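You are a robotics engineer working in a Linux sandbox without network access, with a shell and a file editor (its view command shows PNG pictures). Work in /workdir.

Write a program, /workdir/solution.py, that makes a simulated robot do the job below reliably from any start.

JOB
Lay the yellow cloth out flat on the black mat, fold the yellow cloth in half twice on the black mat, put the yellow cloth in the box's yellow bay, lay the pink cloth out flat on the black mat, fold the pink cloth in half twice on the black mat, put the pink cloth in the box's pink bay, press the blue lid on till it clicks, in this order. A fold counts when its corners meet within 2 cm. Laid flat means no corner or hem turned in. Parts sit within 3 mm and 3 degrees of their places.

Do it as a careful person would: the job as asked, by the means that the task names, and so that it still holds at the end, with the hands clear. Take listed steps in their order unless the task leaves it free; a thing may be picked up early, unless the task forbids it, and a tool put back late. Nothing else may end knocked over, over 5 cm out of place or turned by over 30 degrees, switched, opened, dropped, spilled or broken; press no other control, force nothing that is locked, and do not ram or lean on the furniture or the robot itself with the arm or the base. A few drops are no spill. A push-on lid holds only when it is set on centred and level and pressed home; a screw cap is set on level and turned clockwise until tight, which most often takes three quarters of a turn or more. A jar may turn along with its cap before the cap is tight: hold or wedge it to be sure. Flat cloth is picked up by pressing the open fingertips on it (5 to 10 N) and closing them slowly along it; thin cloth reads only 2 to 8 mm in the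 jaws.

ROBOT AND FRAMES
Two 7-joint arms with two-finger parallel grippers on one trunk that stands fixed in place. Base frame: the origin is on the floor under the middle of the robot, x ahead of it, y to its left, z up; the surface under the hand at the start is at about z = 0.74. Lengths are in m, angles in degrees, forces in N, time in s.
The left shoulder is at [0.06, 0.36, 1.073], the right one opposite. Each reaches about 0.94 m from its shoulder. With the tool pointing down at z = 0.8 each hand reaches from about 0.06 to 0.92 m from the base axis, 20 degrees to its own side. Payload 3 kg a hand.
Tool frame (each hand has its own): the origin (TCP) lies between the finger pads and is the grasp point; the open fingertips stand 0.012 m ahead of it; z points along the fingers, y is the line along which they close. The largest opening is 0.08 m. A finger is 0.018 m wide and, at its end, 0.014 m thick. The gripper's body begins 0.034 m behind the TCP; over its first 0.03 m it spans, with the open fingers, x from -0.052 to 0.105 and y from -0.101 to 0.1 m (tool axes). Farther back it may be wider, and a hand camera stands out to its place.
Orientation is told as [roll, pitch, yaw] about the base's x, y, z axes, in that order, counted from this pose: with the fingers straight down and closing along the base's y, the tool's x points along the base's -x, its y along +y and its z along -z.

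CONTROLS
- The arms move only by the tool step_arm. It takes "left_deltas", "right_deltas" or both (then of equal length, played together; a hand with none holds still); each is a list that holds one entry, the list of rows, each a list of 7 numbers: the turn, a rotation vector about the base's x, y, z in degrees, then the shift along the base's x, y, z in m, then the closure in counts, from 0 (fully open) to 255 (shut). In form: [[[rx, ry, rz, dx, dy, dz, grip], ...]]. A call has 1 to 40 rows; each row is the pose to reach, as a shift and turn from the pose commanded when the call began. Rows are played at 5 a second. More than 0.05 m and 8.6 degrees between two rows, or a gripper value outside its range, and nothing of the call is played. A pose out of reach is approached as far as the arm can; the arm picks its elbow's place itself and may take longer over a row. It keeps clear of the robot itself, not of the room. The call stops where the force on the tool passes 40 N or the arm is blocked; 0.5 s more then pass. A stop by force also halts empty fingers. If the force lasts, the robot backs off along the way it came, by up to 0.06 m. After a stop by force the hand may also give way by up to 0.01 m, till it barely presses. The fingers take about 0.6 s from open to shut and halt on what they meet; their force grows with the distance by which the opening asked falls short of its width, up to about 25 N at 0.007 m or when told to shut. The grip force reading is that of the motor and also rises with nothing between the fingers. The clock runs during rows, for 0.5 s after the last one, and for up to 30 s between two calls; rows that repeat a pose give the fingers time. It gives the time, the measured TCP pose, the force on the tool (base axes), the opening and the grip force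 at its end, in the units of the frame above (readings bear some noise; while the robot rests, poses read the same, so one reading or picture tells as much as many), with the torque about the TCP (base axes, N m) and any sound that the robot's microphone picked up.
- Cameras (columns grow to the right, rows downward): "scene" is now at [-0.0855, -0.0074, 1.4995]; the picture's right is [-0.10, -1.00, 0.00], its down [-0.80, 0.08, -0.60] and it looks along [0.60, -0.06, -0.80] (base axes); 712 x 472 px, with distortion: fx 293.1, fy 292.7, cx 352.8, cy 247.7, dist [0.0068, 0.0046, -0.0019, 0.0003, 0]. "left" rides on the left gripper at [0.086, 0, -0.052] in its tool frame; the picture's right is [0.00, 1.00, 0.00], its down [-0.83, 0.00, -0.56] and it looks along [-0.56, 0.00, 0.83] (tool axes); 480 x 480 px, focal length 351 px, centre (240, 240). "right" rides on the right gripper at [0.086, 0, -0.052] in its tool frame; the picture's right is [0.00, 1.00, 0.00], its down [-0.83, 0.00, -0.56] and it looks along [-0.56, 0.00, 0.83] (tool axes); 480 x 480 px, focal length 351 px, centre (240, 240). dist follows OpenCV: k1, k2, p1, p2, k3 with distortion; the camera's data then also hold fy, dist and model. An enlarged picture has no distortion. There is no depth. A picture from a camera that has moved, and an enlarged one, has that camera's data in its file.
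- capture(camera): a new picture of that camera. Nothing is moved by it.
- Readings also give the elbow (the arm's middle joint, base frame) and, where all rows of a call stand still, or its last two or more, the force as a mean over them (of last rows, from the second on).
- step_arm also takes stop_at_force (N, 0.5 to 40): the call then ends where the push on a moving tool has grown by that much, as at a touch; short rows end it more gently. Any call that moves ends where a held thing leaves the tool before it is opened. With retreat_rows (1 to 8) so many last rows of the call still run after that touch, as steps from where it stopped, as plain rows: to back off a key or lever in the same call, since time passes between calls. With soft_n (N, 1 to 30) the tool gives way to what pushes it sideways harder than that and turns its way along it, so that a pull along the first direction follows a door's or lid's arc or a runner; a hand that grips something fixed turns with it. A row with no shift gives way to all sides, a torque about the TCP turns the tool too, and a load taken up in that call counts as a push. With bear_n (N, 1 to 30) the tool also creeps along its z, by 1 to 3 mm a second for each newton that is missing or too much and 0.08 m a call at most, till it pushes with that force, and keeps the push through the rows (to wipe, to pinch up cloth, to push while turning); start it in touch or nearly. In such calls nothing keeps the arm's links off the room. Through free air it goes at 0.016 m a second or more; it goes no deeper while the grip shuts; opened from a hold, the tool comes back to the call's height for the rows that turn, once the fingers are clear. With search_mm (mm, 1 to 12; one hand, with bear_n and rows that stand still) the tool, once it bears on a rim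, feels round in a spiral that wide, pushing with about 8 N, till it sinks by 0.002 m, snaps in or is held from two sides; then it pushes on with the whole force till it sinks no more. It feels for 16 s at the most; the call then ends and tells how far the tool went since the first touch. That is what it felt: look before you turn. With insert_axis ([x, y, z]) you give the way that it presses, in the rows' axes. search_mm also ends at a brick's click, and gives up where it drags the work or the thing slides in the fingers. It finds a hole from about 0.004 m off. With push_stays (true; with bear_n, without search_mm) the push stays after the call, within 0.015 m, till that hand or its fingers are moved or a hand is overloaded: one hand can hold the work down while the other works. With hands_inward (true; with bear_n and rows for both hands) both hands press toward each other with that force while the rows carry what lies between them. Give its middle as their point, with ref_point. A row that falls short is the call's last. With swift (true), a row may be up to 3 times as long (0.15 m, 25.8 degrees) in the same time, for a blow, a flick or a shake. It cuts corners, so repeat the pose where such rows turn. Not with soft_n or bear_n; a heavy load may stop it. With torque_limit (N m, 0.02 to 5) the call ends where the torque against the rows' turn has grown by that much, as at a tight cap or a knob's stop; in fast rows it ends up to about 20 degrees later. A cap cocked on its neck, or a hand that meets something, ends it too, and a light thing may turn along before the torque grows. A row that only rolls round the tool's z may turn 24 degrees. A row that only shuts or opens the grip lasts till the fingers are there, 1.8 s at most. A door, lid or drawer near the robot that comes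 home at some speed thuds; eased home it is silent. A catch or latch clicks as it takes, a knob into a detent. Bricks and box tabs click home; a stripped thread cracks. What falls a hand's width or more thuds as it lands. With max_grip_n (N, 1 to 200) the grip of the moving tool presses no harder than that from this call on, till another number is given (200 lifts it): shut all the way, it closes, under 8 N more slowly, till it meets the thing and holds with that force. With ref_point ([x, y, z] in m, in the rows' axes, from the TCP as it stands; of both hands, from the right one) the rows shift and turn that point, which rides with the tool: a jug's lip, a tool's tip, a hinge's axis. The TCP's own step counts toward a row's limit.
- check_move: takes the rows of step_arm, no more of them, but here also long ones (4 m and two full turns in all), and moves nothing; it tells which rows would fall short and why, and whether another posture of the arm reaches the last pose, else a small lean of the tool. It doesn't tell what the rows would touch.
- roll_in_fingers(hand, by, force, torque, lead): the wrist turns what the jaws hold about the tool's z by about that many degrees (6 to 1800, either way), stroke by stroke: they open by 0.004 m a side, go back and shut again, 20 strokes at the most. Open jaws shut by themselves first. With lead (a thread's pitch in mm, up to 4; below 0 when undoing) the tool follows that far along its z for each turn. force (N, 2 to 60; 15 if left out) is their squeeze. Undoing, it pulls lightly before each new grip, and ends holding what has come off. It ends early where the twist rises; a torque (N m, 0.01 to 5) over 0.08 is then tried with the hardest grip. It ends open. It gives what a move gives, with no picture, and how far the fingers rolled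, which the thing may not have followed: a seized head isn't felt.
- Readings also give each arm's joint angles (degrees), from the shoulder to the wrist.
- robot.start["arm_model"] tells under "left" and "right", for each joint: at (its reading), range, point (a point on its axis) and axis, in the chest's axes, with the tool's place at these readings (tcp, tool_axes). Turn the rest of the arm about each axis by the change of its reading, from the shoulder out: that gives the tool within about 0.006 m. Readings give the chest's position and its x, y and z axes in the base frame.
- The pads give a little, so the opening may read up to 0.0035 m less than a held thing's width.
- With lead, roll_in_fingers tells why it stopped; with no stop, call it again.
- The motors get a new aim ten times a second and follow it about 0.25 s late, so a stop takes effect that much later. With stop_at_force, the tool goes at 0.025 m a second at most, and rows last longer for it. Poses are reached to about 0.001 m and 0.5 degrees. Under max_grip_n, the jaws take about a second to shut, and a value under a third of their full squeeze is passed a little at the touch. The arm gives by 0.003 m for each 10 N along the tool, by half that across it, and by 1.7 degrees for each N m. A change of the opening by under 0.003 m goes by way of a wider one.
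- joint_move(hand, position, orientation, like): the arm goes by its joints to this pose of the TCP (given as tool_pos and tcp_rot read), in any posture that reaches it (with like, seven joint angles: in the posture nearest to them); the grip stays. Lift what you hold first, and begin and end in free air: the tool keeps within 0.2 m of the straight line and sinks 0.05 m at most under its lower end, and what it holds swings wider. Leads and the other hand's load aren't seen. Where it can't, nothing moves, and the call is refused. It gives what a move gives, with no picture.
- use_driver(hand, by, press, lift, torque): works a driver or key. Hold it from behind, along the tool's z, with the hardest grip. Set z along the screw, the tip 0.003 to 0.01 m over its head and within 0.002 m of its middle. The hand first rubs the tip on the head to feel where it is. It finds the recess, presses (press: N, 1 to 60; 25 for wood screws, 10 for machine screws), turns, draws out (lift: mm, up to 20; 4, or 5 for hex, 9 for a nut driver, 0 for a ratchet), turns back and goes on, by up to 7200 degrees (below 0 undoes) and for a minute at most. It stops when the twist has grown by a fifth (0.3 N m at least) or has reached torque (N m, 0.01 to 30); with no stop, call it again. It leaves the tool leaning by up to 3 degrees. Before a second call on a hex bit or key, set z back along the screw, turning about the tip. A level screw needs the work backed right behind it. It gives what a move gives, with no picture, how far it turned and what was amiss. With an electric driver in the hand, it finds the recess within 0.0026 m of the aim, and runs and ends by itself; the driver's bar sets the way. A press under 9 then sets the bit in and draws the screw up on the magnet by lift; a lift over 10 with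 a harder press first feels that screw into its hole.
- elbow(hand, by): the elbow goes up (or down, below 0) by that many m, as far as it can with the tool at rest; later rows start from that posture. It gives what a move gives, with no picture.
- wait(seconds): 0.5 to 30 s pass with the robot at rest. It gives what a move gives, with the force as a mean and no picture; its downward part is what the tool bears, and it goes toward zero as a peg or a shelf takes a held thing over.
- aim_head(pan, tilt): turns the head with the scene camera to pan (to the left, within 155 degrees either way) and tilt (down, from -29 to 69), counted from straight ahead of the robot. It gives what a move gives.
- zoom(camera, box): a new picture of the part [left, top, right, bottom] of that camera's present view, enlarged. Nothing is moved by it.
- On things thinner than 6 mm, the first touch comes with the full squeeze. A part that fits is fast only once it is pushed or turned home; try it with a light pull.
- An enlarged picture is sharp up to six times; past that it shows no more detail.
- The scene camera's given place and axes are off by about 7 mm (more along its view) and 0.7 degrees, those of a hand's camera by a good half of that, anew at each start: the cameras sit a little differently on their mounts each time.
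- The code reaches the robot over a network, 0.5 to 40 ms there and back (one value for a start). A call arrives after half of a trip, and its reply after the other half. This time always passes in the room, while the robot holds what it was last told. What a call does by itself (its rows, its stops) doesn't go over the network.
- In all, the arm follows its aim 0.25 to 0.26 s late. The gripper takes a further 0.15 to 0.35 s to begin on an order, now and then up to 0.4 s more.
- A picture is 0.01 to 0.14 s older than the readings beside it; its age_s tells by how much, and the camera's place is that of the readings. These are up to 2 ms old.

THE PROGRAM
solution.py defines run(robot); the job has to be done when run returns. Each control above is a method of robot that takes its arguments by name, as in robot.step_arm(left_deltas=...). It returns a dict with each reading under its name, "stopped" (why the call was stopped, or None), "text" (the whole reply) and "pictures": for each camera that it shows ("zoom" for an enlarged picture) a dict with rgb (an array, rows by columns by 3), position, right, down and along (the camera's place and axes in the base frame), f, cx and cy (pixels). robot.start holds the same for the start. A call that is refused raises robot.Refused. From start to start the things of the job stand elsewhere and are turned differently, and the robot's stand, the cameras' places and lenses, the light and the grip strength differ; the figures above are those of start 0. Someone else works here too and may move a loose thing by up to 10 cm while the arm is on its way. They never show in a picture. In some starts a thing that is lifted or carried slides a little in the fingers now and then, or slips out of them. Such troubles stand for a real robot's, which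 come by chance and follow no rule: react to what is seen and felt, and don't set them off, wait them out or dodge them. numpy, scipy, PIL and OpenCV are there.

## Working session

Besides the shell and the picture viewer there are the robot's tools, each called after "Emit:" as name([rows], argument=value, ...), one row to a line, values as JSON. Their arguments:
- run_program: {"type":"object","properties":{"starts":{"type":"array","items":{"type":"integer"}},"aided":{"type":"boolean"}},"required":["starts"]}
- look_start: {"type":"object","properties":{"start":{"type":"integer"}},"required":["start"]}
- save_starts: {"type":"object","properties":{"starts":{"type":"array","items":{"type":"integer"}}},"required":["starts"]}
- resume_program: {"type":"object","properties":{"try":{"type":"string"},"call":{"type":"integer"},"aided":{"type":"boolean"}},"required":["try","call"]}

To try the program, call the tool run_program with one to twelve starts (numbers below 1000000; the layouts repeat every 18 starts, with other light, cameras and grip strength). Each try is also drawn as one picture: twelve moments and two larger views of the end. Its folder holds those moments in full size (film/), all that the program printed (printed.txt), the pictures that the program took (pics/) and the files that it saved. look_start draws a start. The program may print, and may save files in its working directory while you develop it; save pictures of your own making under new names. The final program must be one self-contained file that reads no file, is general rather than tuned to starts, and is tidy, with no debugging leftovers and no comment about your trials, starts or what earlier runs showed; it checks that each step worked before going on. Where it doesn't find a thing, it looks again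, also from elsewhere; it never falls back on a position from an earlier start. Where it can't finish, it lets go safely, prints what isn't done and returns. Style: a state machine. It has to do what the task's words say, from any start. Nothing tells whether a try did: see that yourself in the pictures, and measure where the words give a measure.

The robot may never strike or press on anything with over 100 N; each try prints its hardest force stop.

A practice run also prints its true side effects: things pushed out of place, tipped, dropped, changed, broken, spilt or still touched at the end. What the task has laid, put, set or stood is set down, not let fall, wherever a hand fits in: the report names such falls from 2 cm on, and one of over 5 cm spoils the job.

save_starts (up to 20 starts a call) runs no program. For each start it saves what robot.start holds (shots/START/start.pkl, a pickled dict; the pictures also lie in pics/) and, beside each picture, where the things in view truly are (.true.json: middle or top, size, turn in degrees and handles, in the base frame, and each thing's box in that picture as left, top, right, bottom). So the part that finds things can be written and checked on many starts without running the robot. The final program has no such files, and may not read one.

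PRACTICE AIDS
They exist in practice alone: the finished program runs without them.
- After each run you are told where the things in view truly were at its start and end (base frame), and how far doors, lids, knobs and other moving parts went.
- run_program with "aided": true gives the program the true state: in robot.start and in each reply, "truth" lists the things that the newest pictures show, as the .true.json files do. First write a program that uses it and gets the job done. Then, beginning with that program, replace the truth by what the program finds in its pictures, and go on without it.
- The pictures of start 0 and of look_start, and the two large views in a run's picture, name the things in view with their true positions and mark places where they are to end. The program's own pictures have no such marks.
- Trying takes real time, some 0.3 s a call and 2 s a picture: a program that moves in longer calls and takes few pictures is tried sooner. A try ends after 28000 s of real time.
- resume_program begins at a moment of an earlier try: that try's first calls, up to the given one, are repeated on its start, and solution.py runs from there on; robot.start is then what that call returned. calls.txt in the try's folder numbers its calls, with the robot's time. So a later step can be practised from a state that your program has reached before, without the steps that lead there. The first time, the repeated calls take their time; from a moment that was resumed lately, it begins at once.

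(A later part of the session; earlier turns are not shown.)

```bash
cd /workdir/dev; cat p2_cloth.py p4_plan.py p9_draw.py
```

```text
# ---------------------------------------------------------------- seeing a cloth

WEAVE_PERIOD = 0.0033


def cloth_mask(view, colour, cell):
    """The cloth in a picture whose pixels are `cell` wide; thin marks of its colour are left out."""
    mask = colour_mask(view.rgb, colour)
    cores = blobs(opened(mask, max(2, round(0.011 / cell))))
    if not cores:
        return None
    chroma = np.ptp(cv2.GaussianBlur(view.rgb, (3, 3), 0), axis=2)
    reach = max(2, round(0.002 / cell))
    rim = cv2.erode(mask.astype(np.uint8), disc(reach)) == 0
    mask &= ~(rim & (chroma < 0.45 * cv2.dilate(chroma, disc(reach))))
    return max(blobs(opened(mask, 1), cores[0].sum() // 2) or cores, key=lambda blob: (blob & cores[0]).sum())


def outline(mask, grid, spacing=0.001):
    """The mask's outer edge as evenly spaced points, anticlockwise seen from above."""
    edge = max(cv2.findContours(mask.astype(np.uint8), cv2.RETR_EXTERNAL, cv2.CHAIN_APPROX_NONE)[0], key=len)
    points = ndimage.gaussian_filter1d(grid.xy(edge[:, 0]), 1.0, axis=0, mode="wrap")
    if cross(points, np.roll(points, -1, 0)).sum() < 0:
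        points = points[::-1]
    points = np.vstack([points, points[:1]])
    length = np.concatenate([[0], np.cumsum(np.linalg.norm(np.diff(points, axis=0), axis=1))])
    at = np.arange(0, length[-1], spacing)
    return np.column_stack([np.interp(at, length, points[:, k]) for k in range(2)])


def inner_angles(points, arm):
    """The angle inside an anticlockwise outline at each point, between chords `arm` points long."""
    ahead, behind = np.roll(points, -arm, 0) - points, np.roll(points, arm, 0) - points
    return np.degrees(np.arctan2(cross(ahead, behind), (ahead * behind).sum(1))) % 360


def fit_line(points):
    """Middle, direction (from first to last point) and scatter of the best line through the points."""
    middle = points.mean(0)
    _, spread, axes = np.linalg.svd(points - middle, full_matrices=False)
    return middle, axes[0] * np.sign(axes[0] @ (points[-1] - points[0])), spread[1] / math.sqrt(len(points))


def weave_field(grey, core, cell):
    """The threads' direction at every second pixel of a map, as a complex number of four times its heading."""
    mean = cv2.GaussianBlur(grey * core, (0, 0), 3) / (cv2.GaussianBlur(core, (0, 0), 3) + 1e-6)
    fine = np.clip(grey - mean, -0.06, 0.06) * core
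    x = np.arange(-16, 17) * cell
    bell = np.exp(-0.5 * (x / 0.003) ** 2)
    total, moment = 1e-12, 0.0
    for angle in np.radians(np.arange(0, 180, 15)):
        down, right = (bell * np.exp(2j * np.pi * x * c / WEAVE_PERIOD) for c in (np.cos(angle), np.sin(angle)))
        rr, ii, ri, ir = (cv2.sepFilter2D(fine, -1, a, b)[::2, ::2] for a, b in (
            (right.real, down.real), (right.imag, down.imag), (right.real, down.imag), (right.imag, down.real)))
        power = cv2.GaussianBlur((rr - ii) ** 2 + (ri + ir) ** 2, (0, 0), 3) ** 2
        total, moment = total + power, moment - power * np.exp(4j * angle)
    return moment / total


class Rim:
    """The cloth's outline in one view. Hems run with the weave and stay bright; folds are shaded."""

    HEIGHT = 0.005

    def __init__(self, view, mask, grid):
        z = MAT_Z + self.HEIGHT
        self.view = view
        self.inside = view.from_above(grid, z, mask) > 127
        self.grey = np.log(view.from_above(grid, z).astype(np.float32).sum(2) + 10)
        self.depth = cv2.distanceTransform(self.inside.astype(np.uint8), cv2.DIST_L2, 3) * grid.cell
        self.field = weave_field(self.grey, (self.depth > 0.0013).astype(np.float32), grid.cell)
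        self.points = outline(self.inside, grid)
        self.sharpness = inner_angles(self.points, 5)
        tangent = np.roll(self.points, -6, 0) - np.roll(self.points, 6, 0)
        self.course = np.arctan2(tangent[:, 1], tangent[:, 0])
        inward = np.column_stack([-np.sin(self.course), np.cos(self.course)])
        at = np.clip(grid.pixels(self.points + 0.005 * inward), 0, grid.size - 1).astype(int) // 2
        self.weave = self.field[at[:, 1], at[:, 0]]
        deep, shallow = (np.mean([grid.read(self.grey, self.points + d * inward) for d in depths], 0)
                         for depths in ((0.006, 0.007, 0.008, 0.009), (0.0013, 0.0018, 0.0023)))
        self.shade = np.clip((ndimage.gaussian_filter1d(deep - shallow, 3, mode="wrap") - 0.02) / 0.08, 0, 1)

    def index_of(self, tip):
        seen = self.view.raised(tip.xy, MAT_Z + tip.height, MAT_Z + self.HEIGHT)
        return int(np.argmin(np.linalg.norm(self.points - seen, axis=1) * 12000 + self.sharpness))

    def agreement(self, part, course):
        """1 where the weave runs along the course, -1 where it runs on the bias."""
        return float((self.weave[part] * np.exp(-4j * course)).real.mean())

    def corner_signs(self, tip):
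        """Angle and bluntness of a tip, and the lesser agreement and greater shade of its two edges."""
        k = self.index_of(tip)
        arms = [(k + sense * np.arange(26)) % len(self.points) for sense in (1, -1)]
        ahead, behind = (heading(fit_line(self.points[arm[2:]])[1]) for arm in arms)
        (first, u, _), (second, v, _) = (fit_line(self.points[arm[3:13]]) for arm in arms)
        bluntness = 0.005
        if abs(cross(u, v)) > 0.2:
            meeting = first + u * cross(second - first, v) / cross(u, v)
            bluntness = min(np.linalg.norm(self.points - meeting, axis=1).min(), bluntness)
        agreement = min(self.agreement(arm[6:], math.radians(c)) for arm, c in zip(arms, (ahead, behind)))
        return (behind - ahead) % 360, bluntness, agreement, max(self.shade[arm[9:]].mean() for arm in arms)

    def edge_signs(self, a, b):
        """Length, agreement with the weave, shade and bulge of the outline from tip a anticlockwise to tip b."""
        first, last = self.index_of(a), self.index_of(b)
        part = (first + np.arange(max((last - first) % len(self.points), 40))) % len(self.points)
        chord = unit(b.xy - a.xy)
        bulge = np.abs(cross(chord, self.points[part] - self.points[first])).max()
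        length = np.linalg.norm(np.diff(self.points[np.append(part[::20], last)], axis=0), axis=1).sum()
        part = part[15:-15]
        return (length, self.agreement(part, math.radians(heading(chord))), self.agreement(part, self.course[part]),
                self.shade[part].mean(), bulge)


class Tip:
    """A point where the cloth's outline juts out: a real corner, or merely the end of a fold."""

    def __init__(self, xy, height):
        self.xy, self.height = xy, height
        self.out = None
        self.belief = 0.0


class Sight:
    """A cloth as two views from different places show it."""

    def __init__(self, views, colour):
        self.views, self.colour = views, colour
        self.masks, seen = [], []
        for view in views:
            mask = cloth_mask(view, colour, (view.eye[2] - MAT_Z) / view.focal[0])
            self.masks.append(mask.astype(np.uint8) * 255)
            seen.append(view.on_plane(np.argwhere(mask)[::50, ::-1], MAT_Z))
        low, high = np.vstack(seen).min(0), np.vstack(seen).max(0)
        self.grid = Grid((low + high) / 2, min(max(high - low) / 2, 0.35) + 0.02, 0.0005)
        self.cover = np.any([self.slice(self.grid, h) for h in (0.001, 0.004, 0.008, 0.012, 0.017, 0.023)], 0)
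        self.footprint = self.slice(self.grid, 0.002)
        self.area = self.footprint.sum() * self.grid.cell ** 2
        self.cells = self.grid.cells(self.cover)[::7]
        self.centre = self.cells.mean(0)

    def slice(self, grid, height):
        """Where both views allow cloth at this height over the mat."""
        first, second = (v.from_above(grid, MAT_Z + height, m) > 127 for v, m in zip(self.views, self.masks))
        return first & second

    def locate(self, view, xy):
        """The tip that one view shows at xy, at the height where it best fits the other view."""
        heights = np.arange(0.0, 0.05, 0.0007)
        places = [view.raised(xy, MAT_Z + Rim.HEIGHT, MAT_Z + height) for height in heights]
        misfits = []
        for place, height in zip(places, heights):
            grid = Grid(place, 0.007, 0.0005)
            first, second = (v.from_above(grid, MAT_Z + height, m) for v, m in zip(self.views, self.masks))
            misfits.append(cv2.absdiff(first, second).mean() / 255 + 0.5 * height)
        best = int(np.argmin(misfits))
        return Tip(places[best], heights[best])

    def rims(self):
        return [Rim(view, mask, self.grid) for view, mask in zip(self.views, self.masks)]

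    def tips(self):
        found = []
        for rim in self.rims:
            fine = (rim.sharpness + inner_angles(rim.points, 14)) / 2
            for angles, apart in ((fine, 0.015), (inner_angles(rim.points, 30), 0.03)):
                peaks = (angles == ndimage.minimum_filter1d(angles, 21, mode="wrap")) & (angles < 150)
                found += [(apart, angles[k], rim.view, rim.points[k]) for k in np.flatnonzero(peaks)]
        tips = []
        for apart, _, view, xy in sorted(found, key=lambda f: f[:2]):
            tip = self.locate(view, xy)
            near = self.cells[np.linalg.norm(self.cells - tip.xy, axis=1) < 0.03]
            if len(near) and all(dist(tip.xy, other.xy) > apart for other in tips):
                tip.out = unit(tip.xy - near.mean(0))
                tip.belief = corner_belief(*np.mean([rim.corner_signs(tip) for rim in self.rims], 0))
                tips.append(tip)
        return tips

    def edges(self):
        """Pairs of tips, anticlockwise, each with how much it looks like a whole hem."""
        for a, b in itertools.permutations(self.tips, 2):
            if 0.11 < dist(a.xy, b.xy) < 0.3:
                signs = np.mean([rim.edge_signs(a, b) for rim in self.rims], 0)
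                yield hem_belief(*signs) * (0.6 + 0.4 * a.belief) * (0.6 + 0.4 * b.belief), a, b


def corner_belief(angle, bluntness, agreement, shade):
    score = 0.5 - max(abs(angle - 90) - 8, 0) / 12 - (bluntness - 0.001) / 0.0007 + 2.5 * agreement - 2.0 * shade
    return 1 / (1 + math.exp(-score))


def hem_belief(length, along_chord, along_rim, shade, bulge):
    return float(np.interp(length, [0.10, 0.15, 0.23, 0.275, 0.32], [0.2, 0.55, 1.0, 1.0, 0.0])
                 * np.interp(0.6 * along_chord + 0.4 * along_rim, [-0.5, 0.0, 0.8], [0.0, 0.3, 1.0])
                 * (1 - 0.5 * shade) * np.interp(bulge, [0.02, 0.07], [1.0, 0.0]))


# ---------------------------------------------------------------- where the hands can go

PINCH_GAP = 0.04
PINCH_INSET = 0.022
PINCH_Z = MAT_Z + TIP
FULL_STRETCH = 0.712


def leaned(p, toward, degrees):
    """The pose with its fingers tipped toward a level direction, about the tool point."""
    lean = Rotation.from_rotvec(np.array([toward[1], -toward[0], 0.0]) * degrees, degrees=True)
    angles = (lean * Rotation.from_euler("xyz", p[3:], degrees=True)).as_euler("xyz", degrees=True)
    return np.array([*p[:3], angles[0], angles[1], wrap(angles[2], about=p[5])])


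def within_reach(hand, p):
    """The pose, tipped outward as far as the arm needs to get there."""
    outward = unit(p[:2] - SHOULDER[hand][:2])
    for degrees in range(0, 40, 3):
        tipped = leaned(p, outward, degrees)
        if stretch_of_arm(hand, tipped) < FULL_STRETCH - 0.015:
            break
    return tipped


def can_reach(hand, p):
    turn = SIDE[hand] * (p[5] - heading(p[:2] - SHOULDER[hand][:2]))
    return -195 < turn < 105 and 0.24 < stretch_of_arm(hand, p) < FULL_STRETCH


def spot(p, xs, ys):
    """Points given in the tool's x and y, seen from above."""
    return p[:2] + np.array(list(itertools.product(xs, ys))) @ tool_axes(p)[:2, :2].T


def hands_clear(left, right):
    """Whether the two grippers, wrists and forearms stay apart at these poses."""
    def gripper(p):
        return np.vstack([spot(p, (-0.045, 0.0, 0.032), np.linspace(-0.098, 0.098, 15)),
                          spot(p, np.linspace(0.04, 0.105, 5), (-0.018, 0.018))])

    def forearm(hand, p):
        wrist = p[:2] - 0.2 * tool_axes(p)[:2, 2]
        return wrist + np.linspace(0, 0.3, 12)[:, None] * unit(SHOULDER[hand][:2] - wrist)

    def nearest(a, b):
        return np.linalg.norm(a[:, None] - b[None], axis=2).min()

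    return (nearest(gripper(left), gripper(right)) > 0.02
            and nearest(forearm("left", left), forearm("right", right)) > 0.15)


def along_the_way(ways, count=4):
    """Sample poses between the hands' way points."""
    for k in range(len(next(iter(ways.values()))) - 1):
        for share in np.linspace(0, 1, count + 1)[k > 0:]:
            yield {h: w[k] + (w[k + 1] - w[k]) * share for h, w in ways.items()}


def ways_clear(ways):
    for poses in along_the_way(ways):
        if not all(can_reach(h, p) for h, p in poses.items()):
            return False
        if len(poses) == 2 and not hands_clear(poses["left"], poses["right"]):
            return False
    return True


class Table:
    """What stands on the table, and the moves that it leaves room for."""

    def __init__(self, mat, box):
        self.mat, self.box = mat, box

    def room_for_fingers(self, p, gap=PINCH_GAP):
        half = gap / 2 + 0.03
        return self.box.outside(spot(p, (-0.012, 0.012), (-half, 0.0, half))).min() > 0.006

    def plan_drag(self, grasp, out, hands=HANDS):
        """Lift the cloth with one hand and trail it across the mat: (cost, hand, pinch, hang, laid)."""
        best = None
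        for hand, way_heading, shift in itertools.product(hands, range(-180, 180, 20), (0.0, 0.03, 0.06)):
            way = direction(way_heading)
            middle = self.mat.centre + shift * unit(SHOULDER[hand][:2] - self.mat.centre)
            start, end = middle - 0.22 * way, middle + 0.15 * way
            if self.mat.outside(end) > -0.015 or self.mat.outside(end - 0.31 * way) > 0.01:
                continue
            for flip, swerve in itertools.product((0, 180), (0, -25, 25, -50, 50)):
                yaw = wrap(heading(out) + flip + swerve, about=-SIDE[hand] * 45)
                last_yaw = wrap(yaw + way_heading - heading(out), about=-SIDE[hand] * 45)
                cost = (abs(swerve) / 50 + shift * 5 + 0.6 * abs(abs(wrap(way_heading - 90, 180)) - 25) / 45
                        + abs(yaw) / 600 + abs(last_yaw - yaw) / 600 + abs(last_yaw) / 600)
                if best and cost >= best[0]:
                    continue
                pinch, laid = pose(grasp, PINCH_Z, yaw), pose(end, PINCH_Z + 0.008, last_yaw)
                hang = within_reach(hand, pose(start, 1.09, last_yaw))
                if (self.room_for_fingers(pinch) and self.room_for_fingers(laid)
                        and all(can_reach(hand, p) for p in (pinch, hang, laid))):
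                    best = (cost, hand, pinch, hang, laid)
        return best

    def abreast(self, along, z, span, yaws, offset=(0.0, 0.0)):
        """Both hands side by side over the mat, `along` ahead of its middle and `span` apart."""
        poses = {h: pose(self.mat.at(np.add([along, SIDE[h] * span / 2], offset)), z, yaws[h]) for h in HANDS}
        return poses if z < PINCH_Z + 0.02 else {h: within_reach(h, p) for h, p in poses.items()}

    def plan_spread(self, grasps, outs, body):
        """Lift the cloth by two places and lay it down stretched: (cost, pinches, way, yaws, offset)."""
        line = grasps["left"] - grasps["right"]
        span = np.linalg.norm(line)
        way = 1.0 if cross(line, body - grasps["right"]) > 0 else -1.0
        swing = wrap(self.mat.yaw + 90 - heading(line))
        choices = {}
        for h in HANDS:
            goal = self.mat.yaw + heading([way, SIDE[h]])
            turn = swing + wrap(goal - heading(outs[h]) - swing)
            choices[h] = []
            for flip, swerve, short in itertools.product((0, 180), (0, -15, 15, -35, 35), (0, -30, 30, -60, 60)):
                last = wrap(goal + 180 + flip + swerve + short, about=-SIDE[h] * 45)
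                pinch = pose(grasps[h], PINCH_Z, last - short - turn)
                if can_reach(h, pinch) and self.room_for_fingers(pinch):
                    choices[h].append((abs(swerve) / 50 + abs(short) / 100 + flip / 1000, pinch, last))
        pairs = sorted(itertools.product(*choices.values()), key=lambda pair: pair[0][0] + pair[1][0])
        pairs = [pair for pair in pairs[:400] if hands_clear(pair[0][1], pair[1][1])]
        for pair in pairs[:25]:
            pinches = {h: choice[1] for h, choice in zip(HANDS, pair)}
            yaws = {h: choice[2] for h, choice in zip(HANDS, pair)}
            for offset in ((0.0, 0.0), (-0.012, -0.008), (-0.024, -0.016)):
                stages = [pinches, self.abreast(-0.19 * way, 1.03, span, yaws, offset),
                          self.abreast(0.107 * way, PINCH_Z, max(span, 0.2), yaws, offset)]
                if ways_clear({h: [stage[h] for stage in stages] for h in HANDS}):
                    return pair[0][0] + pair[1][0] + abs(swing) / 200, pinches, way, yaws, offset
        return None


def draw_sight(sight, marks=(), centre=None, half=0.2, cell=0.0008, edges=()):
    grid = Grid(sight.centre if centre is None else centre, half, cell)
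    v = sight.views[1]
    im = v.from_above(grid, MAT_Z + 0.005).copy()
    at = lambda t, d=0.0: grid.pixels(v.raised(t.xy + t.out * d, MAT_Z + t.height, MAT_Z + 0.005))
    for i, t in enumerate(sight.tips):
        p, q = at(t), at(t, 0.02)
        col = (0, 255, 0) if t.belief > 0.5 else (0, 200, 255)
        cv2.line(im, tuple((p + (q - p) * 0.15).astype(int)), tuple((p + (q - p) * 0.5).astype(int)), col, 1)
        cv2.putText(im, "%d" % min(99, t.belief * 100), tuple((q + [-9, 5]).astype(int)), 0, 0.5, col, 1, cv2.LINE_AA)
    for k, (val, a, b) in enumerate(sorted(edges, key=lambda e: -e[0])[:2]):
        col = [(0, 0, 255), (255, 255, 255)][k]
        cv2.line(im, tuple(at(a).astype(int)), tuple(at(b).astype(int)), col, 1, cv2.LINE_AA)
        cv2.putText(im, "%d" % (val * 100), tuple(((at(a) + at(b)) / 2).astype(int)), 0, 0.7, col, 2, cv2.LINE_AA)
    for m in marks:
        cv2.circle(im, tuple(grid.pixels(m[:2]).astype(int)), 5, (255, 0, 0), 2)
    cv2.putText(im, "%d" % (sight.area * 1e4), (5, grid.size - 8), 0, 0.8, (0, 255, 255), 2, cv2.LINE_AA)
    return im
```

```bash
cd /workdir/dev; cat xw.py xf.py xs.py e10.py; cat log.sh mont.py t7.py load.py
```

```text
class Work:
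    def __init__(self, robot):
        self.robot = robot
        self.arms, self.eyes = Arms(robot), Eyes(robot)

    def parked(self, hand):
        return pose((0.45, SIDE[hand] * 0.42), 1.08)

    def park(self, hands=HANDS):
        self.arms.travel({h: self.parked(h) for h in hands}, rest=0)

    def survey(self):
        arms, eyes = self.arms, self.eyes
        self.park()
        scene = eyes.capture("scene"); mat = find_mat(scene) or Rectangle(MAT_HINT, 0, (MAT_SIZE, MAT_SIZE))
        views = [eyes.zoom_on(scene, with_height(mat.corners(0.04), MAT_Z))]
        arms.travel({h: aimed([min(mat.centre[0] - 0.02, 0.58), mat.centre[1] + SIDE[h] * 0.26, MAT_Z + 0.36], [*mat.centre, MAT_Z], -SIDE[h] * 90) for h in HANDS}, rest=2)
        views += [eyes.capture(h) for h in HANDS]
        arms.travel(self.stereo_poses(mat.centre), rest=2)
        views += [eyes.capture(h) for h in HANDS]
        mat = calibrate(eyes, views, mat)
        scene.correct(eyes.error["scene"]); self.scene = scene
        self.table = Table(mat, Rectangle(mat.centre + [0.01, -0.275], 0, (0.35, 0.176)))
        print("STATE", repr(dict(error={k: v.round(5).tolist() for k, v in eyes.error.items()}, mat=[*mat.centre.round(4).tolist(), round(mat.yaw, 2)])))

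    def restore(self, state):
        self.eyes.error = {k: np.array(v) for k, v in state["error"].items()}
        mat = Rectangle(state["mat"][:2], state["mat"][2], (MAT_SIZE, MAT_SIZE))
        self.scene = self.eyes.capture("scene")
        self.table = Table(mat, Rectangle(mat.centre + [0.01, -0.275], 0, (0.35, 0.176)))

    def stereo_poses(self, c):
        return {h: aimed([min(c[0], 0.52), c[1] + SIDE[h] * 0.14, MAT_Z + 0.38], [*c, MAT_Z]) for h in HANDS}

    def sharp(self, camera, colour):
        whole = self.eyes.capture(camera)
        mask = cloth_mask(whole, colour, (whole.eye[2] - MAT_Z) / whole.focal[0])
        return self.eyes.sharpen(whole, mask)

    def look(self, colour, c=None):
        arms = self.arms
        c = self.table.mat.centre if c is None else c
        for h in HANDS: arms.gap[h] = OPEN
        if c[1] < self.table.mat.centre[1] + 0.15:
            goal = self.stereo_poses(c)
            if max(np.abs(goal[h] - arms.aim[h]).max() for h in HANDS) > 1.0 or max(dist(goal[h][:3], arms.aim[h][:3]) for h in HANDS) > 0.01:
                arms.travel(goal, rest=2)
            views = [self.sharp(h, colour) for h in HANDS]
        else:
            views = []
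            for s in (-1, 1):
                arms.travel({"left": aimed([min(c[0], 0.64), c[1] + s * 0.1, MAT_Z + 0.34], [*c, MAT_Z]), "right": pose((0.45, -0.35), 1.05)}, rest=2)
                views.append(self.sharp("left", colour))
        trace("save", "sight", dict(views=views, colour=colour, mat=self.table.mat))
        return Sight(views, colour)

    def snap(self, z=0.8, grow=0.05):
        v = self.eyes.zoom_on(self.scene, with_height(self.table.mat.corners(grow), z))
        cv2.imwrite("snap_%05d.jpg" % (self.arms.reply["time_s"] * 10), v.rgb[..., ::-1])

    def touch_down(self, hands, push=6):
        arms = self.arms
        for _ in range(4):
            arms.play({h: [arms.aim[h]] * 3 for h in hands}, bear_n=push)
            if all(arms.force(h)[2] > push / 2 for h in hands):
                return True
        return False

    def pinch(self, poses, gap=PINCH_GAP, push=6):
        arms = self.arms
        for h in poses: arms.gap[h] = gap
        ways = {h: [p + [0, 0, 0.075, 0, 0, 0]] for h, p in poses.items()}
        for h in HANDS:
            if h not in poses: ways[h] = [self.parked(h)]
        arms.travel(ways, rest=0)
        arms.play({h: [p + [0, 0, dz, 0, 0, 0] for dz in (0.045, 0.024, 0.014, 0.009)] for h, p in poses.items()})
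        self.touch_down(poses, push)
        for _ in range(3):
            if arms.play({h: [arms.shifted(h, dx=0.0002 * (i % 2)) for i in range(1, 5)] for h in poses}, {h: [0.0] * 4 for h in poses}, bear_n=push):
                break
        print("   widths", [arms.width(h) for h in poses])

    def release(self, hands, gap=0.04, push=None):
        arms = self.arms
        if push:
            self.touch_down(hands, push)
        arms.set_gap({h: gap for h in hands}, **({"bear_n": push} if push else {}))
        arms.move({h: [arms.shifted(h, dz=0.015), arms.shifted(h, dz=0.09)] for h in hands})

    def drag(self, plan):
        _, h, pinch, hang, laid = plan
        arms = self.arms
        self.pinch({h: pinch})
        up = within_reach(h, pose(pinch[:2] * 0.8 + hang[:2] * 0.2, 1.05, pinch[5]))
        arms.move({h: [up, hang]}, step=0.07, turn=16, swift=True)
        arms.play({h: [hang + [0, 0, s, 0, 0, 0] for s in (0.07, -0.03, 0.07, -0.03, 0.07, 0, 0, 0)]}, swift=True)
        arms.move({h: [laid + [0, 0, 0.008, 0, 0, 0], laid]})
        self.release([h])

    def stretch(self, limit, force=2.5):
        arms = self.arms
        line = arms.aim["left"][:3] - arms.aim["right"][:3]
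        grow = unit(line) * (limit - np.linalg.norm(line)) / 2
        taut = not arms.move({h: arms.shifted(h, *(SIDE[h] * grow)) for h in HANDS}, step=0.01, stop_at_force=force)
        span = dist(arms.aim["left"][:2], arms.aim["right"][:2])
        print("   span", span, taut)
        return span if taut else None

    def spread(self, plan, push=None, shake=True):
        _, pinches, way, yaws, offset = plan
        arms, table = self.arms, self.table
        self.pinch(pinches)
        span = dist(pinches["left"][:2], pinches["right"][:2]) - 0.004
        up = table.abreast(-0.19 * way, 1.03, span, yaws, offset)
        arms.move({h: [arms.shifted(h, dz=0.1), up[h]] for h in HANDS})
        span = min((self.stretch(0.3) or span) - 0.006, 0.26)
        up = table.abreast(-0.19 * way, 1.03, span, yaws, offset)
        if shake:
            arms.play({h: [up[h] + [0, 0, s, 0, 0, 0] for s in (0.06, -0.02, 0.06, -0.02, 0.04, 0, 0)] for h in HANDS}, swift=True)
        self.eyes.zoom_on(self.scene, with_height(table.mat.corners(0.02) + [-0.19 * way, 0], 0.92))
        seq = [table.abreast(-0.18 * way, 0.995, span, yaws, offset), table.abreast(0.095 * way, PINCH_Z + 0.016, span, yaws, offset), table.abreast(0.107 * way, PINCH_Z + 0.005, span - 0.002, yaws, offset)]
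        arms.move({h: [s[h] for s in seq] for h in HANDS})
        self.release(HANDS, push=push)

    def plan_pair(self, a, b, sight, inset=PINCH_INSET):
        plans = [self.table.plan_spread({h: t.xy - t.out * inset for h, t in zip(HANDS, pair)}, {h: t.out for h, t in zip(HANDS, pair)}, sight.centre) for pair in ((a, b), (b, a)) if (pair[0].xy - pair[1].xy)[1] > -0.05]
        return min((p for p in plans if p), key=lambda p: p[0], default=None)


def report(sight, marks=()):
    r = Rectangle.around(sight.grid.cells(sight.footprint)[::3])
    print("   area", round(sight.area, 4), "rect", r.centre.round(3), r.size.round(3), round(r.yaw), "fill", round(sight.area / r.size.prod(), 3))
    trace("img", "sight", draw_sight(sight, marks, cell=0.0006, half=0.18))
    return r

def choose(w, sight, held, force_drag=False):
    options = []
    edges = list(sight.edges())
    for value, a, b in edges:
        if held and all(min(dist(t.xy, p) for p in held) < 0.045 for t in (a, b)): value *= 0.4
        if value > 0.18 and dist(a.xy, b.xy) > 0.125: options.append((value, a, b))
    best = None
    for value, a, b in sorted(options, key=lambda o: -o[0])[:5]:
        if force_drag or (best and value < best[0]): break
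        plan = w.plan_pair(a, b, sight)
        print("   option %.2f" % value, a.xy.round(3), b.xy.round(3), plan and round(plan[0], 2))
        if plan and (best is None or value * (1 - 0.15 * plan[0]) > best[0]): best = (value * (1 - 0.15 * plan[0]), plan)
    if best: return "spread", best[1], edges
    for t in sorted(sight.tips, key=lambda t: -(t.belief + 2 * dist(t.xy, sight.centre)) + 0.7 * any(dist(t.xy, p) < 0.045 for p in held)):
        plan = w.table.plan_drag(t.xy - t.out * PINCH_INSET, t.out)
        if plan: return "drag", plan, edges

def corners_of(sight, r):
    return [min(sight.tips, key=lambda t: dist(t.xy, c)) for c in r.corners()]

def flatten(w, colour, c=None, cycles=9):
    held = []; pushes = itertools.cycle([None, 3])
    for it in range(cycles):
        sight = w.look(colour, c); c = None
        r = Rectangle.around(sight.grid.cells(sight.footprint)[::3])
        cs = corners_of(sight, r)
        flat = r.size.min() > 0.21 and sight.area / r.size.prod() > 0.88 and max(dist(t.xy, p) for t, p in zip(cs, r.corners())) < 0.022
        print("   area", round(sight.area, 4), "rect", r.centre.round(3), r.size.round(3), round(r.yaw), "fill", round(sight.area / r.size.prod(), 3), [round(dist(t.xy, p), 3) for t, p in zip(cs, r.corners())], [round(t.belief, 2) for t in cs])
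        if flat:
            trace("img", "sight", draw_sight(sight)); print("FLAT", it); return sight
        kind, plan, edges = choose(w, sight, held); print("CYCLE", it, kind)
        trace("img", "sight", draw_sight(sight, [plan[2]] if kind == "drag" else list(plan[1].values()), edges=edges))
        if kind == "drag":
            w.drag(plan); held = [w.arms.aim[plan[1]][:2]]
        else:
            push = next(pushes) if sight.area > 0.038 else None; print("   push", push)
            w.spread(plan, push); held = [w.arms.aim[h][:2] for h in HANDS]

def facing(centre, phi, span, z, lean=0.0):
    out = direction(90 + phi)
    return {h: leaned(pose(centre + SIDE[h] * out * span / 2, z, phi - SIDE[h] * 90), -SIDE[h] * out, lean) for h in HANDS}

def hang_fold(w, ends, half, phi1, way, gap=0.04, inset=0.012, push=None):
    arms = w.arms
    a, b = sorted(ends, key=lambda p: -p[1])
    phi, span, centre = wrap(heading(a - b) - 90), dist(a, b) - 2 * inset, (a + b) / 2
    lean = 15 if span < 0.15 else 0
    print("FOLD phi", round(phi), "span", round(span, 3))
    w.pinch(facing(centre, phi, span, PINCH_Z + 0.009 * math.sin(math.radians(lean)), lean), gap)
    go = way * direction(phi1); c = w.table.mat.centre
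    top = PINCH_Z + half + 0.02
    arms.move({h: facing(centre, phi, span, top, lean)[h] for h in HANDS}, step=0.03)
    w.snap()
    start = c - go * (half / 2 + 0.05)
    seq = [facing(centre + (start - centre) * k / 6, phi + (phi1 - phi) * k / 6, span, top, lean) for k in range(1, 7)]
    arms.move({h: [s[h] for s in seq] for h in HANDS}, rest=3)
    w.snap()
    seq = [facing(c + go * (half / 2 - 0.018), phi1, span, PINCH_Z + 0.016, lean), facing(c + go * (half / 2 - 0.006), phi1, span, PINCH_Z + 0.006, lean)]
    arms.move({h: [s[h] for s in seq] for h in HANDS}, step=0.025)
    w.snap()
    w.release(HANDS, gap=0.03, push=push)

def midline(sight, r, axis):
    pts = outline(sight.footprint, sight.grid); loc = r.local(pts)
    ends = []
    for s in (1, -1):
        k = np.argmin(np.abs(loc[:, 1 - axis]) + (s * loc[:, axis] < 0))
        ends.append(pts[k])
    return ends

def heap_place(w, colour):
    g = Grid((0.55, 0.3), 0.45, 0.003)
    return g.points[blobs(opened(colour_mask(w.scene.from_above(g, 0.76), colour), 4))[0]].mean(0)

def scoop(w, edges, outs, yaws, reach=0.022, clear=0.005, roll=1.0, push=6, steps=6):
    arms = w.arms; gap = reach + clear
    poses = {h: leaned(pose(edges[h] - outs[h] * (reach - clear) / 2, PINCH_Z + 0.001, yaws[h]), -outs[h], roll) for h in edges}
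    for h in poses: arms.gap[h] = gap
    ways = {h: [p + [0, 0, 0.06, 0, 0, 0]] for h, p in poses.items()}
    for h in HANDS:
        if h not in poses: ways[h] = [w.parked(h)]
    arms.travel(ways, rest=0)
    arms.move({h: [p + [0, 0, dz, 0, 0, 0] for dz in (0.03, 0.014, 0.008)] for h, p in poses.items()})
    w.touch_down(poses, push)
    print("   moments", {h: round(float(np.array(arms.reply[h + "_moment"])[:2] @ perp(outs[h])), 3) for h in poses})
    gaps = np.linspace(gap, 0, steps + 1)[1:]
    start = {h: arms.aim[h].copy() for h in poses}
    for _ in range(3):
        left = [g for g in gaps if g < max(arms.width(h) for h in poses) - 0.002] or [0.0]
        if arms.play({h: [start[h] + [*(-outs[h] * (gap - g) / 2), 0, 0, 0, 0] for g in left] for h in poses}, {h: left for h in poses}, bear_n=push): break
    print("   widths", [arms.width(h) for h in poses])

def near_view(w, name, target, z=0.76, half=0.1):
    v = w.eyes.zoom_on(w.scene, with_height(Rectangle(target, 0, (2 * half, 2 * half)).corners(), z))
    cv2.imwrite("snap_%05d_%s.jpg" % (w.arms.reply["time_s"] * 10, name), v.rgb[..., ::-1])

def edge_points(sight, a, b, margin):
    """Points of the outline between corner a and corner b, `margin` from each."""
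    pts = outline(sight.footprint, sight.grid); u = unit(b - a); res = []
    for q in (a + u * margin, b - u * margin):
        d = pts - q
        res.append(pts[np.argmin(np.abs(d @ u) * 5 + np.abs(cross(u, d)))])
    return res

def relay(w, sight, a, b, L=0.24, tilt=15, reach=0.022, margin=0.018):
    arms = w.arms; c = w.table.mat.centre
    a, b = sorted((a, b), key=lambda p: -p[1])
    phi = wrap(heading(a - b) - 90); way = np.sign(direction(phi) @ (a - sight.centre)); out = way * direction(phi)
    scoop(w, dict(zip(HANDS, edge_points(sight, a, b, margin))), {h: out for h in HANDS}, {h: phi - SIDE[h] * 90 for h in HANDS}, reach)
    span = dist(arms.aim["left"][:2], arms.aim["right"][:2])
    def at(along, z, lean=0.0):
        ps = {h: leaned(p, [-way, 0], lean) for h, p in facing(c + [along * way, 0], 0, span, z).items()}
        return ps if z < 0.8 else {h: within_reach(h, p) for h, p in ps.items()}
    mid = {h: arms.shifted(h, *(-out * 0.08), 0.1) for h in HANDS}
    arms.move({h: [mid[h], at(-0.17, 1.0)[h]] for h in HANDS})
    span = (w.stretch(0.24, 1.5) or span) - 0.003
    w.eyes.zoom_on(w.scene, with_height(w.table.mat.corners(0.02) + [-0.17 * way, 0], 0.92))
    end = L / 2 - reach
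    arms.move({h: [at(-0.16, 0.985)[h], at(end - 0.015, PINCH_Z + 0.02, tilt)[h], at(end, PINCH_Z + 0.009, tilt)[h]] for h in HANDS})
    let_go(w, HANDS, np.array([way, 0]))

def let_go(w, hands, go, gap=0.025):
    arms = w.arms
    arms.set_gap({h: gap for h in hands})
    arms.move({h: [arms.shifted(h, *(go * 0.012), 0.012), arms.shifted(h, *(go * 0.025), 0.04), arms.shifted(h, *(go * 0.025), 0.08)] for h in hands})

def carry_over(w, targets, go, reach, tilt=15, rise=0.9, last=0.009):
    arms = w.arms; ways = {}
    for h, target in targets.items():
        p = arms.aim[h]; end = target - go * reach; R = dist(p[:2], end) / 2
        ways[h] = []
        for t in np.linspace(0, 1, 13)[1:]:
            share = 0.5 * (t + (1 - math.cos(math.pi * t)) / 2)
            z = PINCH_Z + last * t + rise * R * math.sin(math.pi * t)
            ways[h].append(leaned(pose(p[:2] + (end - p[:2]) * share, z, p[5]), -go, tilt * t))
    arms.move({h: v[:7] for h, v in ways.items()})
    w.snap()
    arms.move({h: v[7:] for h, v in ways.items()})
    w.snap()
    let_go(w, list(targets), go)

def fold1(w, sight, r, way, reach=0.022, margin=0.018):
    cs = [t.xy for t in corners_of(sight, r)]
    a, b, ta, tb = (cs[1], cs[2], cs[0], cs[3]) if way > 0 else (cs[0], cs[3], cs[1], cs[2])
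    phi = wrap(heading(a - b) - 90); go = way * direction(phi)
    scoop(w, dict(zip(HANDS, edge_points(sight, a, b, margin))), {h: -go for h in HANDS}, {h: phi - SIDE[h] * 90 for h in HANDS}, reach)
    u = unit(ta - tb); half = dist(w.arms.aim["left"][:2], w.arms.aim["right"][:2]) / 2
    carry_over(w, {h: (ta + tb) / 2 + SIDE[h] * u * half for h in HANDS}, go, reach)

def fold2(w, sight, r, hem_side, reach=0.025, off=0.04):
    long = int(np.argmax(r.size)); go = r.axes[long] * np.sign(r.axes[long][1]); side = perp(go) * np.sign(perp(go) @ hem_side)
    a, b, ta, tb = [min(sight.tips, key=lambda t: dist(t.xy, r.centre + go * i * r.size.max() / 2 + side * j * r.size.min() / 2)).xy for i, j in ((-1, 1), (-1, -1), (1, 1), (1, -1))]
    e = edge_points(sight, a, b, off)[0]
    scoop(w, {"right": e}, {"right": -go}, {"right": wrap(heading(go) + 90, 180, 45)}, reach, roll=2.0)
    carry_over(w, {"right": edge_points(sight, ta, tb, off)[0]}, go, reach, last=0.012)
    return go

def stow(w, sight, r, out, bay, reach=0.025):
    arms = w.arms; h = "right"
    k = int(np.argmax(np.abs(r.axes @ out))); out = r.axes[k] * np.sign(r.axes[k] @ out); depth = r.size[k]
    pts = outline(sight.footprint, sight.grid); d = pts - r.centre
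    e = pts[np.argmin(np.abs(cross(out, d)) + (d @ out < 0))]
    scoop(w, {h: e}, {h: out}, {h: wrap(heading(out) + 90, 180, 45)}, reach, roll=4.0)
    go = direction(round(heading(out) / 90) * 90); yaw = wrap(heading(go) + 90, 180, arms.aim[h][5])
    hang = depth - reach; floor = 0.744 + TIP
    arms.move({h: [arms.shifted(h, *(-out * 0.03), 0.05), arms.shifted(h, *(-out * 0.05), hang + 0.07)]}, step=0.03)
    w.snap()
    start = bay - go * 0.06
    arms.move({h: leaned(pose(start, floor + hang + 0.06, yaw), -go, 20)}, rest=3)
    near_view(w, "hang", start, 0.82, 0.13)
    end = bay + go * (depth / 2 - reach)
    arms.move({h: [leaned(pose(start, floor + hang + 0.005, yaw), -go, 20), leaned(pose((start + end) / 2, floor + hang / 2, yaw), -go, 15)]}, step=0.02)
    near_view(w, "half", bay, 0.78, 0.13)
    arms.move({h: leaned(pose(end, floor + 0.012, yaw), -go, 5)}, step=0.015)
    near_view(w, "down", bay, 0.78, 0.13)
    let_go(w, [h], go * 0.3)
    arms.travel({h: aimed([bay[0] - 0.02, bay[1], 1.0], [*bay, MAT_Z])})
    cv2.imwrite("99_sight.jpg", w.sharp(h, sight.colour).rgb[::-1, ::-1, ::-1])
STATE = {'error': {'scene': [-0.01166, -0.00152, 0.00619, -0.01867, -0.01388, 0.00905], 'left': [0.00301, 0.00325, 0.00423, 0.00202, 0.00764, 0.0181], 'right': [-0.00191, 0.00136, -0.00673, 0.00031, -0.00043, 0.0127]}, 'mat': [0.5455, 0.0205, -0.66]}
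def run(robot):
    w = Work(robot); w.restore(STATE); colour = "yellow"
    s = w.look(colour); r = report(s)
    cs = corners_of(s, r)
    relay(w, s, cs[1].xy, cs[2].xy)
    s = w.look(colour); r = report(s)
    fold1(w, s, r, 1)
    s = w.look(colour); r = report(s)
    go = fold2(w, s, r, np.array([1.0, 0]))
    s = w.look(colour); r = report(s)
    stow(w, s, r, -go, np.array([0.467, -0.255]))
#!/bin/bash
# log.sh dir : non-step lines + stops
grep -v '^   \. \|^saved\|option\|STATE\|^ *\.$\|^ *$' $1/printed.txt | cut -c1-${2:-140} | tr '\n' ';' | tr -s ' '; echo
grep 'STOP\|out of reach' $1/printed.txt | grep -v 'as much as' | sed 's/the readings are.*//' | cut -c1-330
import sys, cv2, numpy as np, glob, os
def mont(files, out, cols=3, h=480, label=True):
    ims = []
    for f in files:
        im = cv2.imread(f) if isinstance(f, str) else f
        im = cv2.resize(im, (int(im.shape[1] * h / im.shape[0]), h), interpolation=cv2.INTER_AREA)
        if label and isinstance(f, str): cv2.putText(im, os.path.basename(f)[:-4], (4, 16), 0, 0.5, (0, 255, 0), 1)
        ims.append(im)
    rows = [np.hstack(ims[i:i + cols]) for i in range(0, len(ims), cols)]
    W = max(r.shape[1] for r in rows)
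    cv2.imwrite(out, np.vstack([np.pad(r, ((0, 0), (0, W - r.shape[1]), (0, 0))) for r in rows]))
if __name__ == '__main__':
    mont(sys.argv[3:], '/workdir/dev/m.png', int(sys.argv[1]), int(sys.argv[2]))
from load import *
from lib import *
import sys,glob,time
from multiprocessing import Pool
from mont import mont
def one(f):
    cv2.setNumThreads(1)
    d=load(f); s=Sight(d['views'],d['colour'])
    return draw_sight(s,edges=list(s.edges()))[...,::-1].copy()
fs=[f for a in sys.argv[3:] for f in sorted(glob.glob(a))]
t=time.time()
with Pool(2) as p: ims=p.map(one,fs)
print(time.time()-t)
mont(ims,'m.png',int(sys.argv[1]),int(sys.argv[2]))
import pickle, cv2, numpy as np
import lib
def load(path):
    def back(o):
        if isinstance(o, tuple) and len(o) == 2 and o[0] == 'View':
            v = lib.View.__new__(lib.View); v.__dict__.update(o[1]); v.rgb = cv2.imdecode(v.rgb, 1); return v
        if isinstance(o, tuple) and len(o) == 2 and o[0] == 'Rect':
            v = lib.Rectangle.__new__(lib.Rectangle); v.__dict__.update(o[1]); return v
        if isinstance(o, (list, tuple)): return [back(i) for i in o]
        if isinstance(o, dict): return {k: back(v) for k, v in o.items()}
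        return o
    return back(pickle.load(open(path, 'rb')))
def show(im, name='m'): cv2.imwrite(f'/workdir/dev/{name}.png', im[..., ::-1] if im.ndim == 3 else im)
```

View /workdir/start0/pics/000_scene.png

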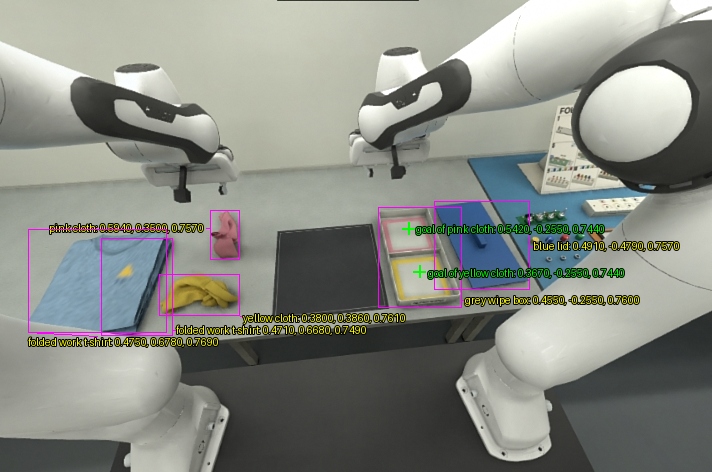

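```bash
cd /workdir; ls runs; cat dev/e9.py; ls shots/0 shots/0/pics; cat shots/0/pics/*scene*.true.json | head -150 | tr -d ' \n' | cut -c1-3500
```

```text
002_start1
003_start1
004_start1
004_start2
004_start3
004_start4
005_start1
005_start3
006_start2
006_start3
007_start16
007_start3
007_start4
007_start5
008_start16
009_start16
010_start16
010_start3
010_start4
010_start5
011_start5
012_start5
013_start5
STATE = {'error': {'scene': [-0.01166, -0.00152, 0.00619, -0.01867, -0.01388, 0.00905], 'left': [0.00301, 0.00325, 0.00423, 0.00202, 0.00764, 0.0181], 'right': [-0.00191, 0.00136, -0.00673, 0.00031, -0.00043, 0.0127]}, 'mat': [0.5455, 0.0205, -0.66]}
def watch(w, cam, target, name, half=0.05):
    whole = w.wholes[cam] = w.wholes.get(cam) or w.eyes.capture(cam)
    v = w.eyes.zoom_on(whole, np.array(target) + np.array(list(itertools.product((-half, half), (-half, half), (0, 0.03)))))
    cv2.imwrite("w_%s.jpg" % name, v.rgb[::-1, ::-1, ::-1])


def scoop(w, name, edge, out, reach, clear, roll, still, push=6, steps=8):
    """edge: point on the hem; inner finger's face `reach` inside, outer finger's face `clear` outside."""
    arms = w.arms; h = "left"; t = [*edge, MAT_Z]
    gap = reach + clear
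    print("TRIAL", name, reach, clear, roll, still)
    p = leaned(pose(edge - out * (reach - clear) / 2, PINCH_Z + 0.001, wrap(heading(out) + 90, 180, -90)), -out, roll)
    arms.gap[h] = gap
    arms.travel({h: p + [0, 0, 0.045, 0, 0, 0]}, rest=0)
    arms.play({h: [p + [0, 0, dz, 0, 0, 0] for dz in (0.024, 0.014, 0.009)]})
    w.touch_down([h], push)
    gaps = np.linspace(gap, 0, steps + 1)[1:]
    rows = [arms.shifted(h, *(-out * still * (gap - g) / 2)) for g in gaps]
    arms.play({h: rows[:steps // 2]}, {h: list(gaps[:steps // 2])}, bear_n=push)
    watch(w, "right", t, name + "a")
    arms.play({h: rows[steps // 2:]}, {h: list(gaps[steps // 2:])}, bear_n=push)
    if arms.width(h) > 0.01: arms.set_gap({h: 0})
    watch(w, "right", t, name + "b")
    arms.move({h: arms.shifted(h, dz=0.035)}, step=0.02)
    watch(w, "right", t, name + "c")
    arms.move({h: arms.shifted(h, *(out * gap * (1 + still) / 2), dz=-0.03)}, step=0.015)
    arms.set_gap({h: 0.03})
    arms.move({h: arms.shifted(h, dz=0.05)})
    watch(w, "right", t, name + "d")

def run(robot):
    w = Work(robot); w.restore(STATE); w.wholes = {}
    s = w.look("yellow"); r = report(s)
    short = int(np.argmin(r.size)); out = r.axes[short] * np.sign(r.axes[short] @ direction(-120)); along = perp(out)
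    far = along * np.sign(along[0])
    pts = outline(s.footprint, s.grid)
    near = lambda q: pts[np.argmin(np.linalg.norm(pts - q, axis=1))]
    e1 = near(r.centre + far * 0.14 + out * 0.015)
    w.arms.travel({"left": pose(e1, 0.9, -30), "right": aimed([*(e1 + direction(-85) * 0.27), MAT_Z + 0.15], [*e1, MAT_Z], 95)})
    scoop(w, "1", e1, far, 0.025, 0.005, 2, 1)
    w.wholes = {}
    e2 = near(r.centre - out * 0.1 + far * 0.02)
    w.arms.travel({"left": pose(e2, 0.9, -30), "right": aimed([*(e2 + direction(-60) * 0.27), MAT_Z + 0.17], [*e2, MAT_Z], 120)})
    scoop(w, "2", e2, -out, 0.025, 0.005, 0, 0)
    w.wholes = {}
    e3 = near(r.centre + out * 0.1 - far * 0.03)
    w.arms.travel({"left": pose(e3, 0.9, -30), "right": aimed([*(e3 + direction(-60) * 0.27), MAT_Z + 0.17], [*e3, MAT_Z], 120)})
    scoop(w, "3", e3, out, 0.045, -0.01, 1, 1)
shots/0:
pics
start.pkl

shots/0/pics:
000_left.json
000_left.png
000_left.true.json
000_right.json
000_right.png
000_right.true.json
000_scene.json
000_scene.png
000_scene.true.json
{"time_s":0.0,"things":[{"name":"yellowcloth","centre":[0.38,0.386,0.761],"corners":[[0.391,0.316,0.778],[0.424,0.475,0.744],[0.338,0.486,0.751],[0.352,0.277,0.759]],"top_z":0.8,"box":[159,274,239,315]},{"name":"blackmat","top":[0.445,0.02,0.742],"size":[0.33,0.33],"yaw":-90.0},{"name":"box'syellowbay","top":[0.367,-0.255,0.744],"size":[0.168,0.167],"yaw":-90.0},{"name":"pinkcloth","centre":[0.594,0.35,0.757],"corners":[[0.718,0.367,0.741],[0.705,0.4,0.741],[0.515,0.365,0.764],[0.512,0.3,0.745]],"top_z":0.793,"box":[210,210,239,259]},{"name":"box'spinkbay","top":[0.542,-0.255,0.744],"size":[0.168,0.167],"yaw":-90.0},{"name":"bluelid","centre":[0.491,-0.479,0.757],"size":[0.176,0.35,0.035],"yaw":-87.0,"tilt":0,"foot_top_z":[0.74,0.775],"box":[434,201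,529,289]},{"name":"greywipebox","centre":[0.455,-0.255,0.76],"size":[0.176,0.35,0.04],"yaw":-90.0,"tilt":0,"foot_top_z":[0.74,0.78],"box":[378,207,461,307]},{"name":"foldedworkt-shirt","centre":[0.475,0.678,0.769],"size":[0.286,0.372,0.02],"yaw":-89.0,"tilt":0,"foot_top_z":[0.756,0.781],"box":[28,229,166,332]},{"name":"foldedworkt-shirt","centre":[0.471,0.668,0.749],"size":[0.286,0.372,0.02],"yaw":-91.0,"tilt":0,"foot_top_z":[0.736,0.762],"box":[101,238,172,335]}]}
```

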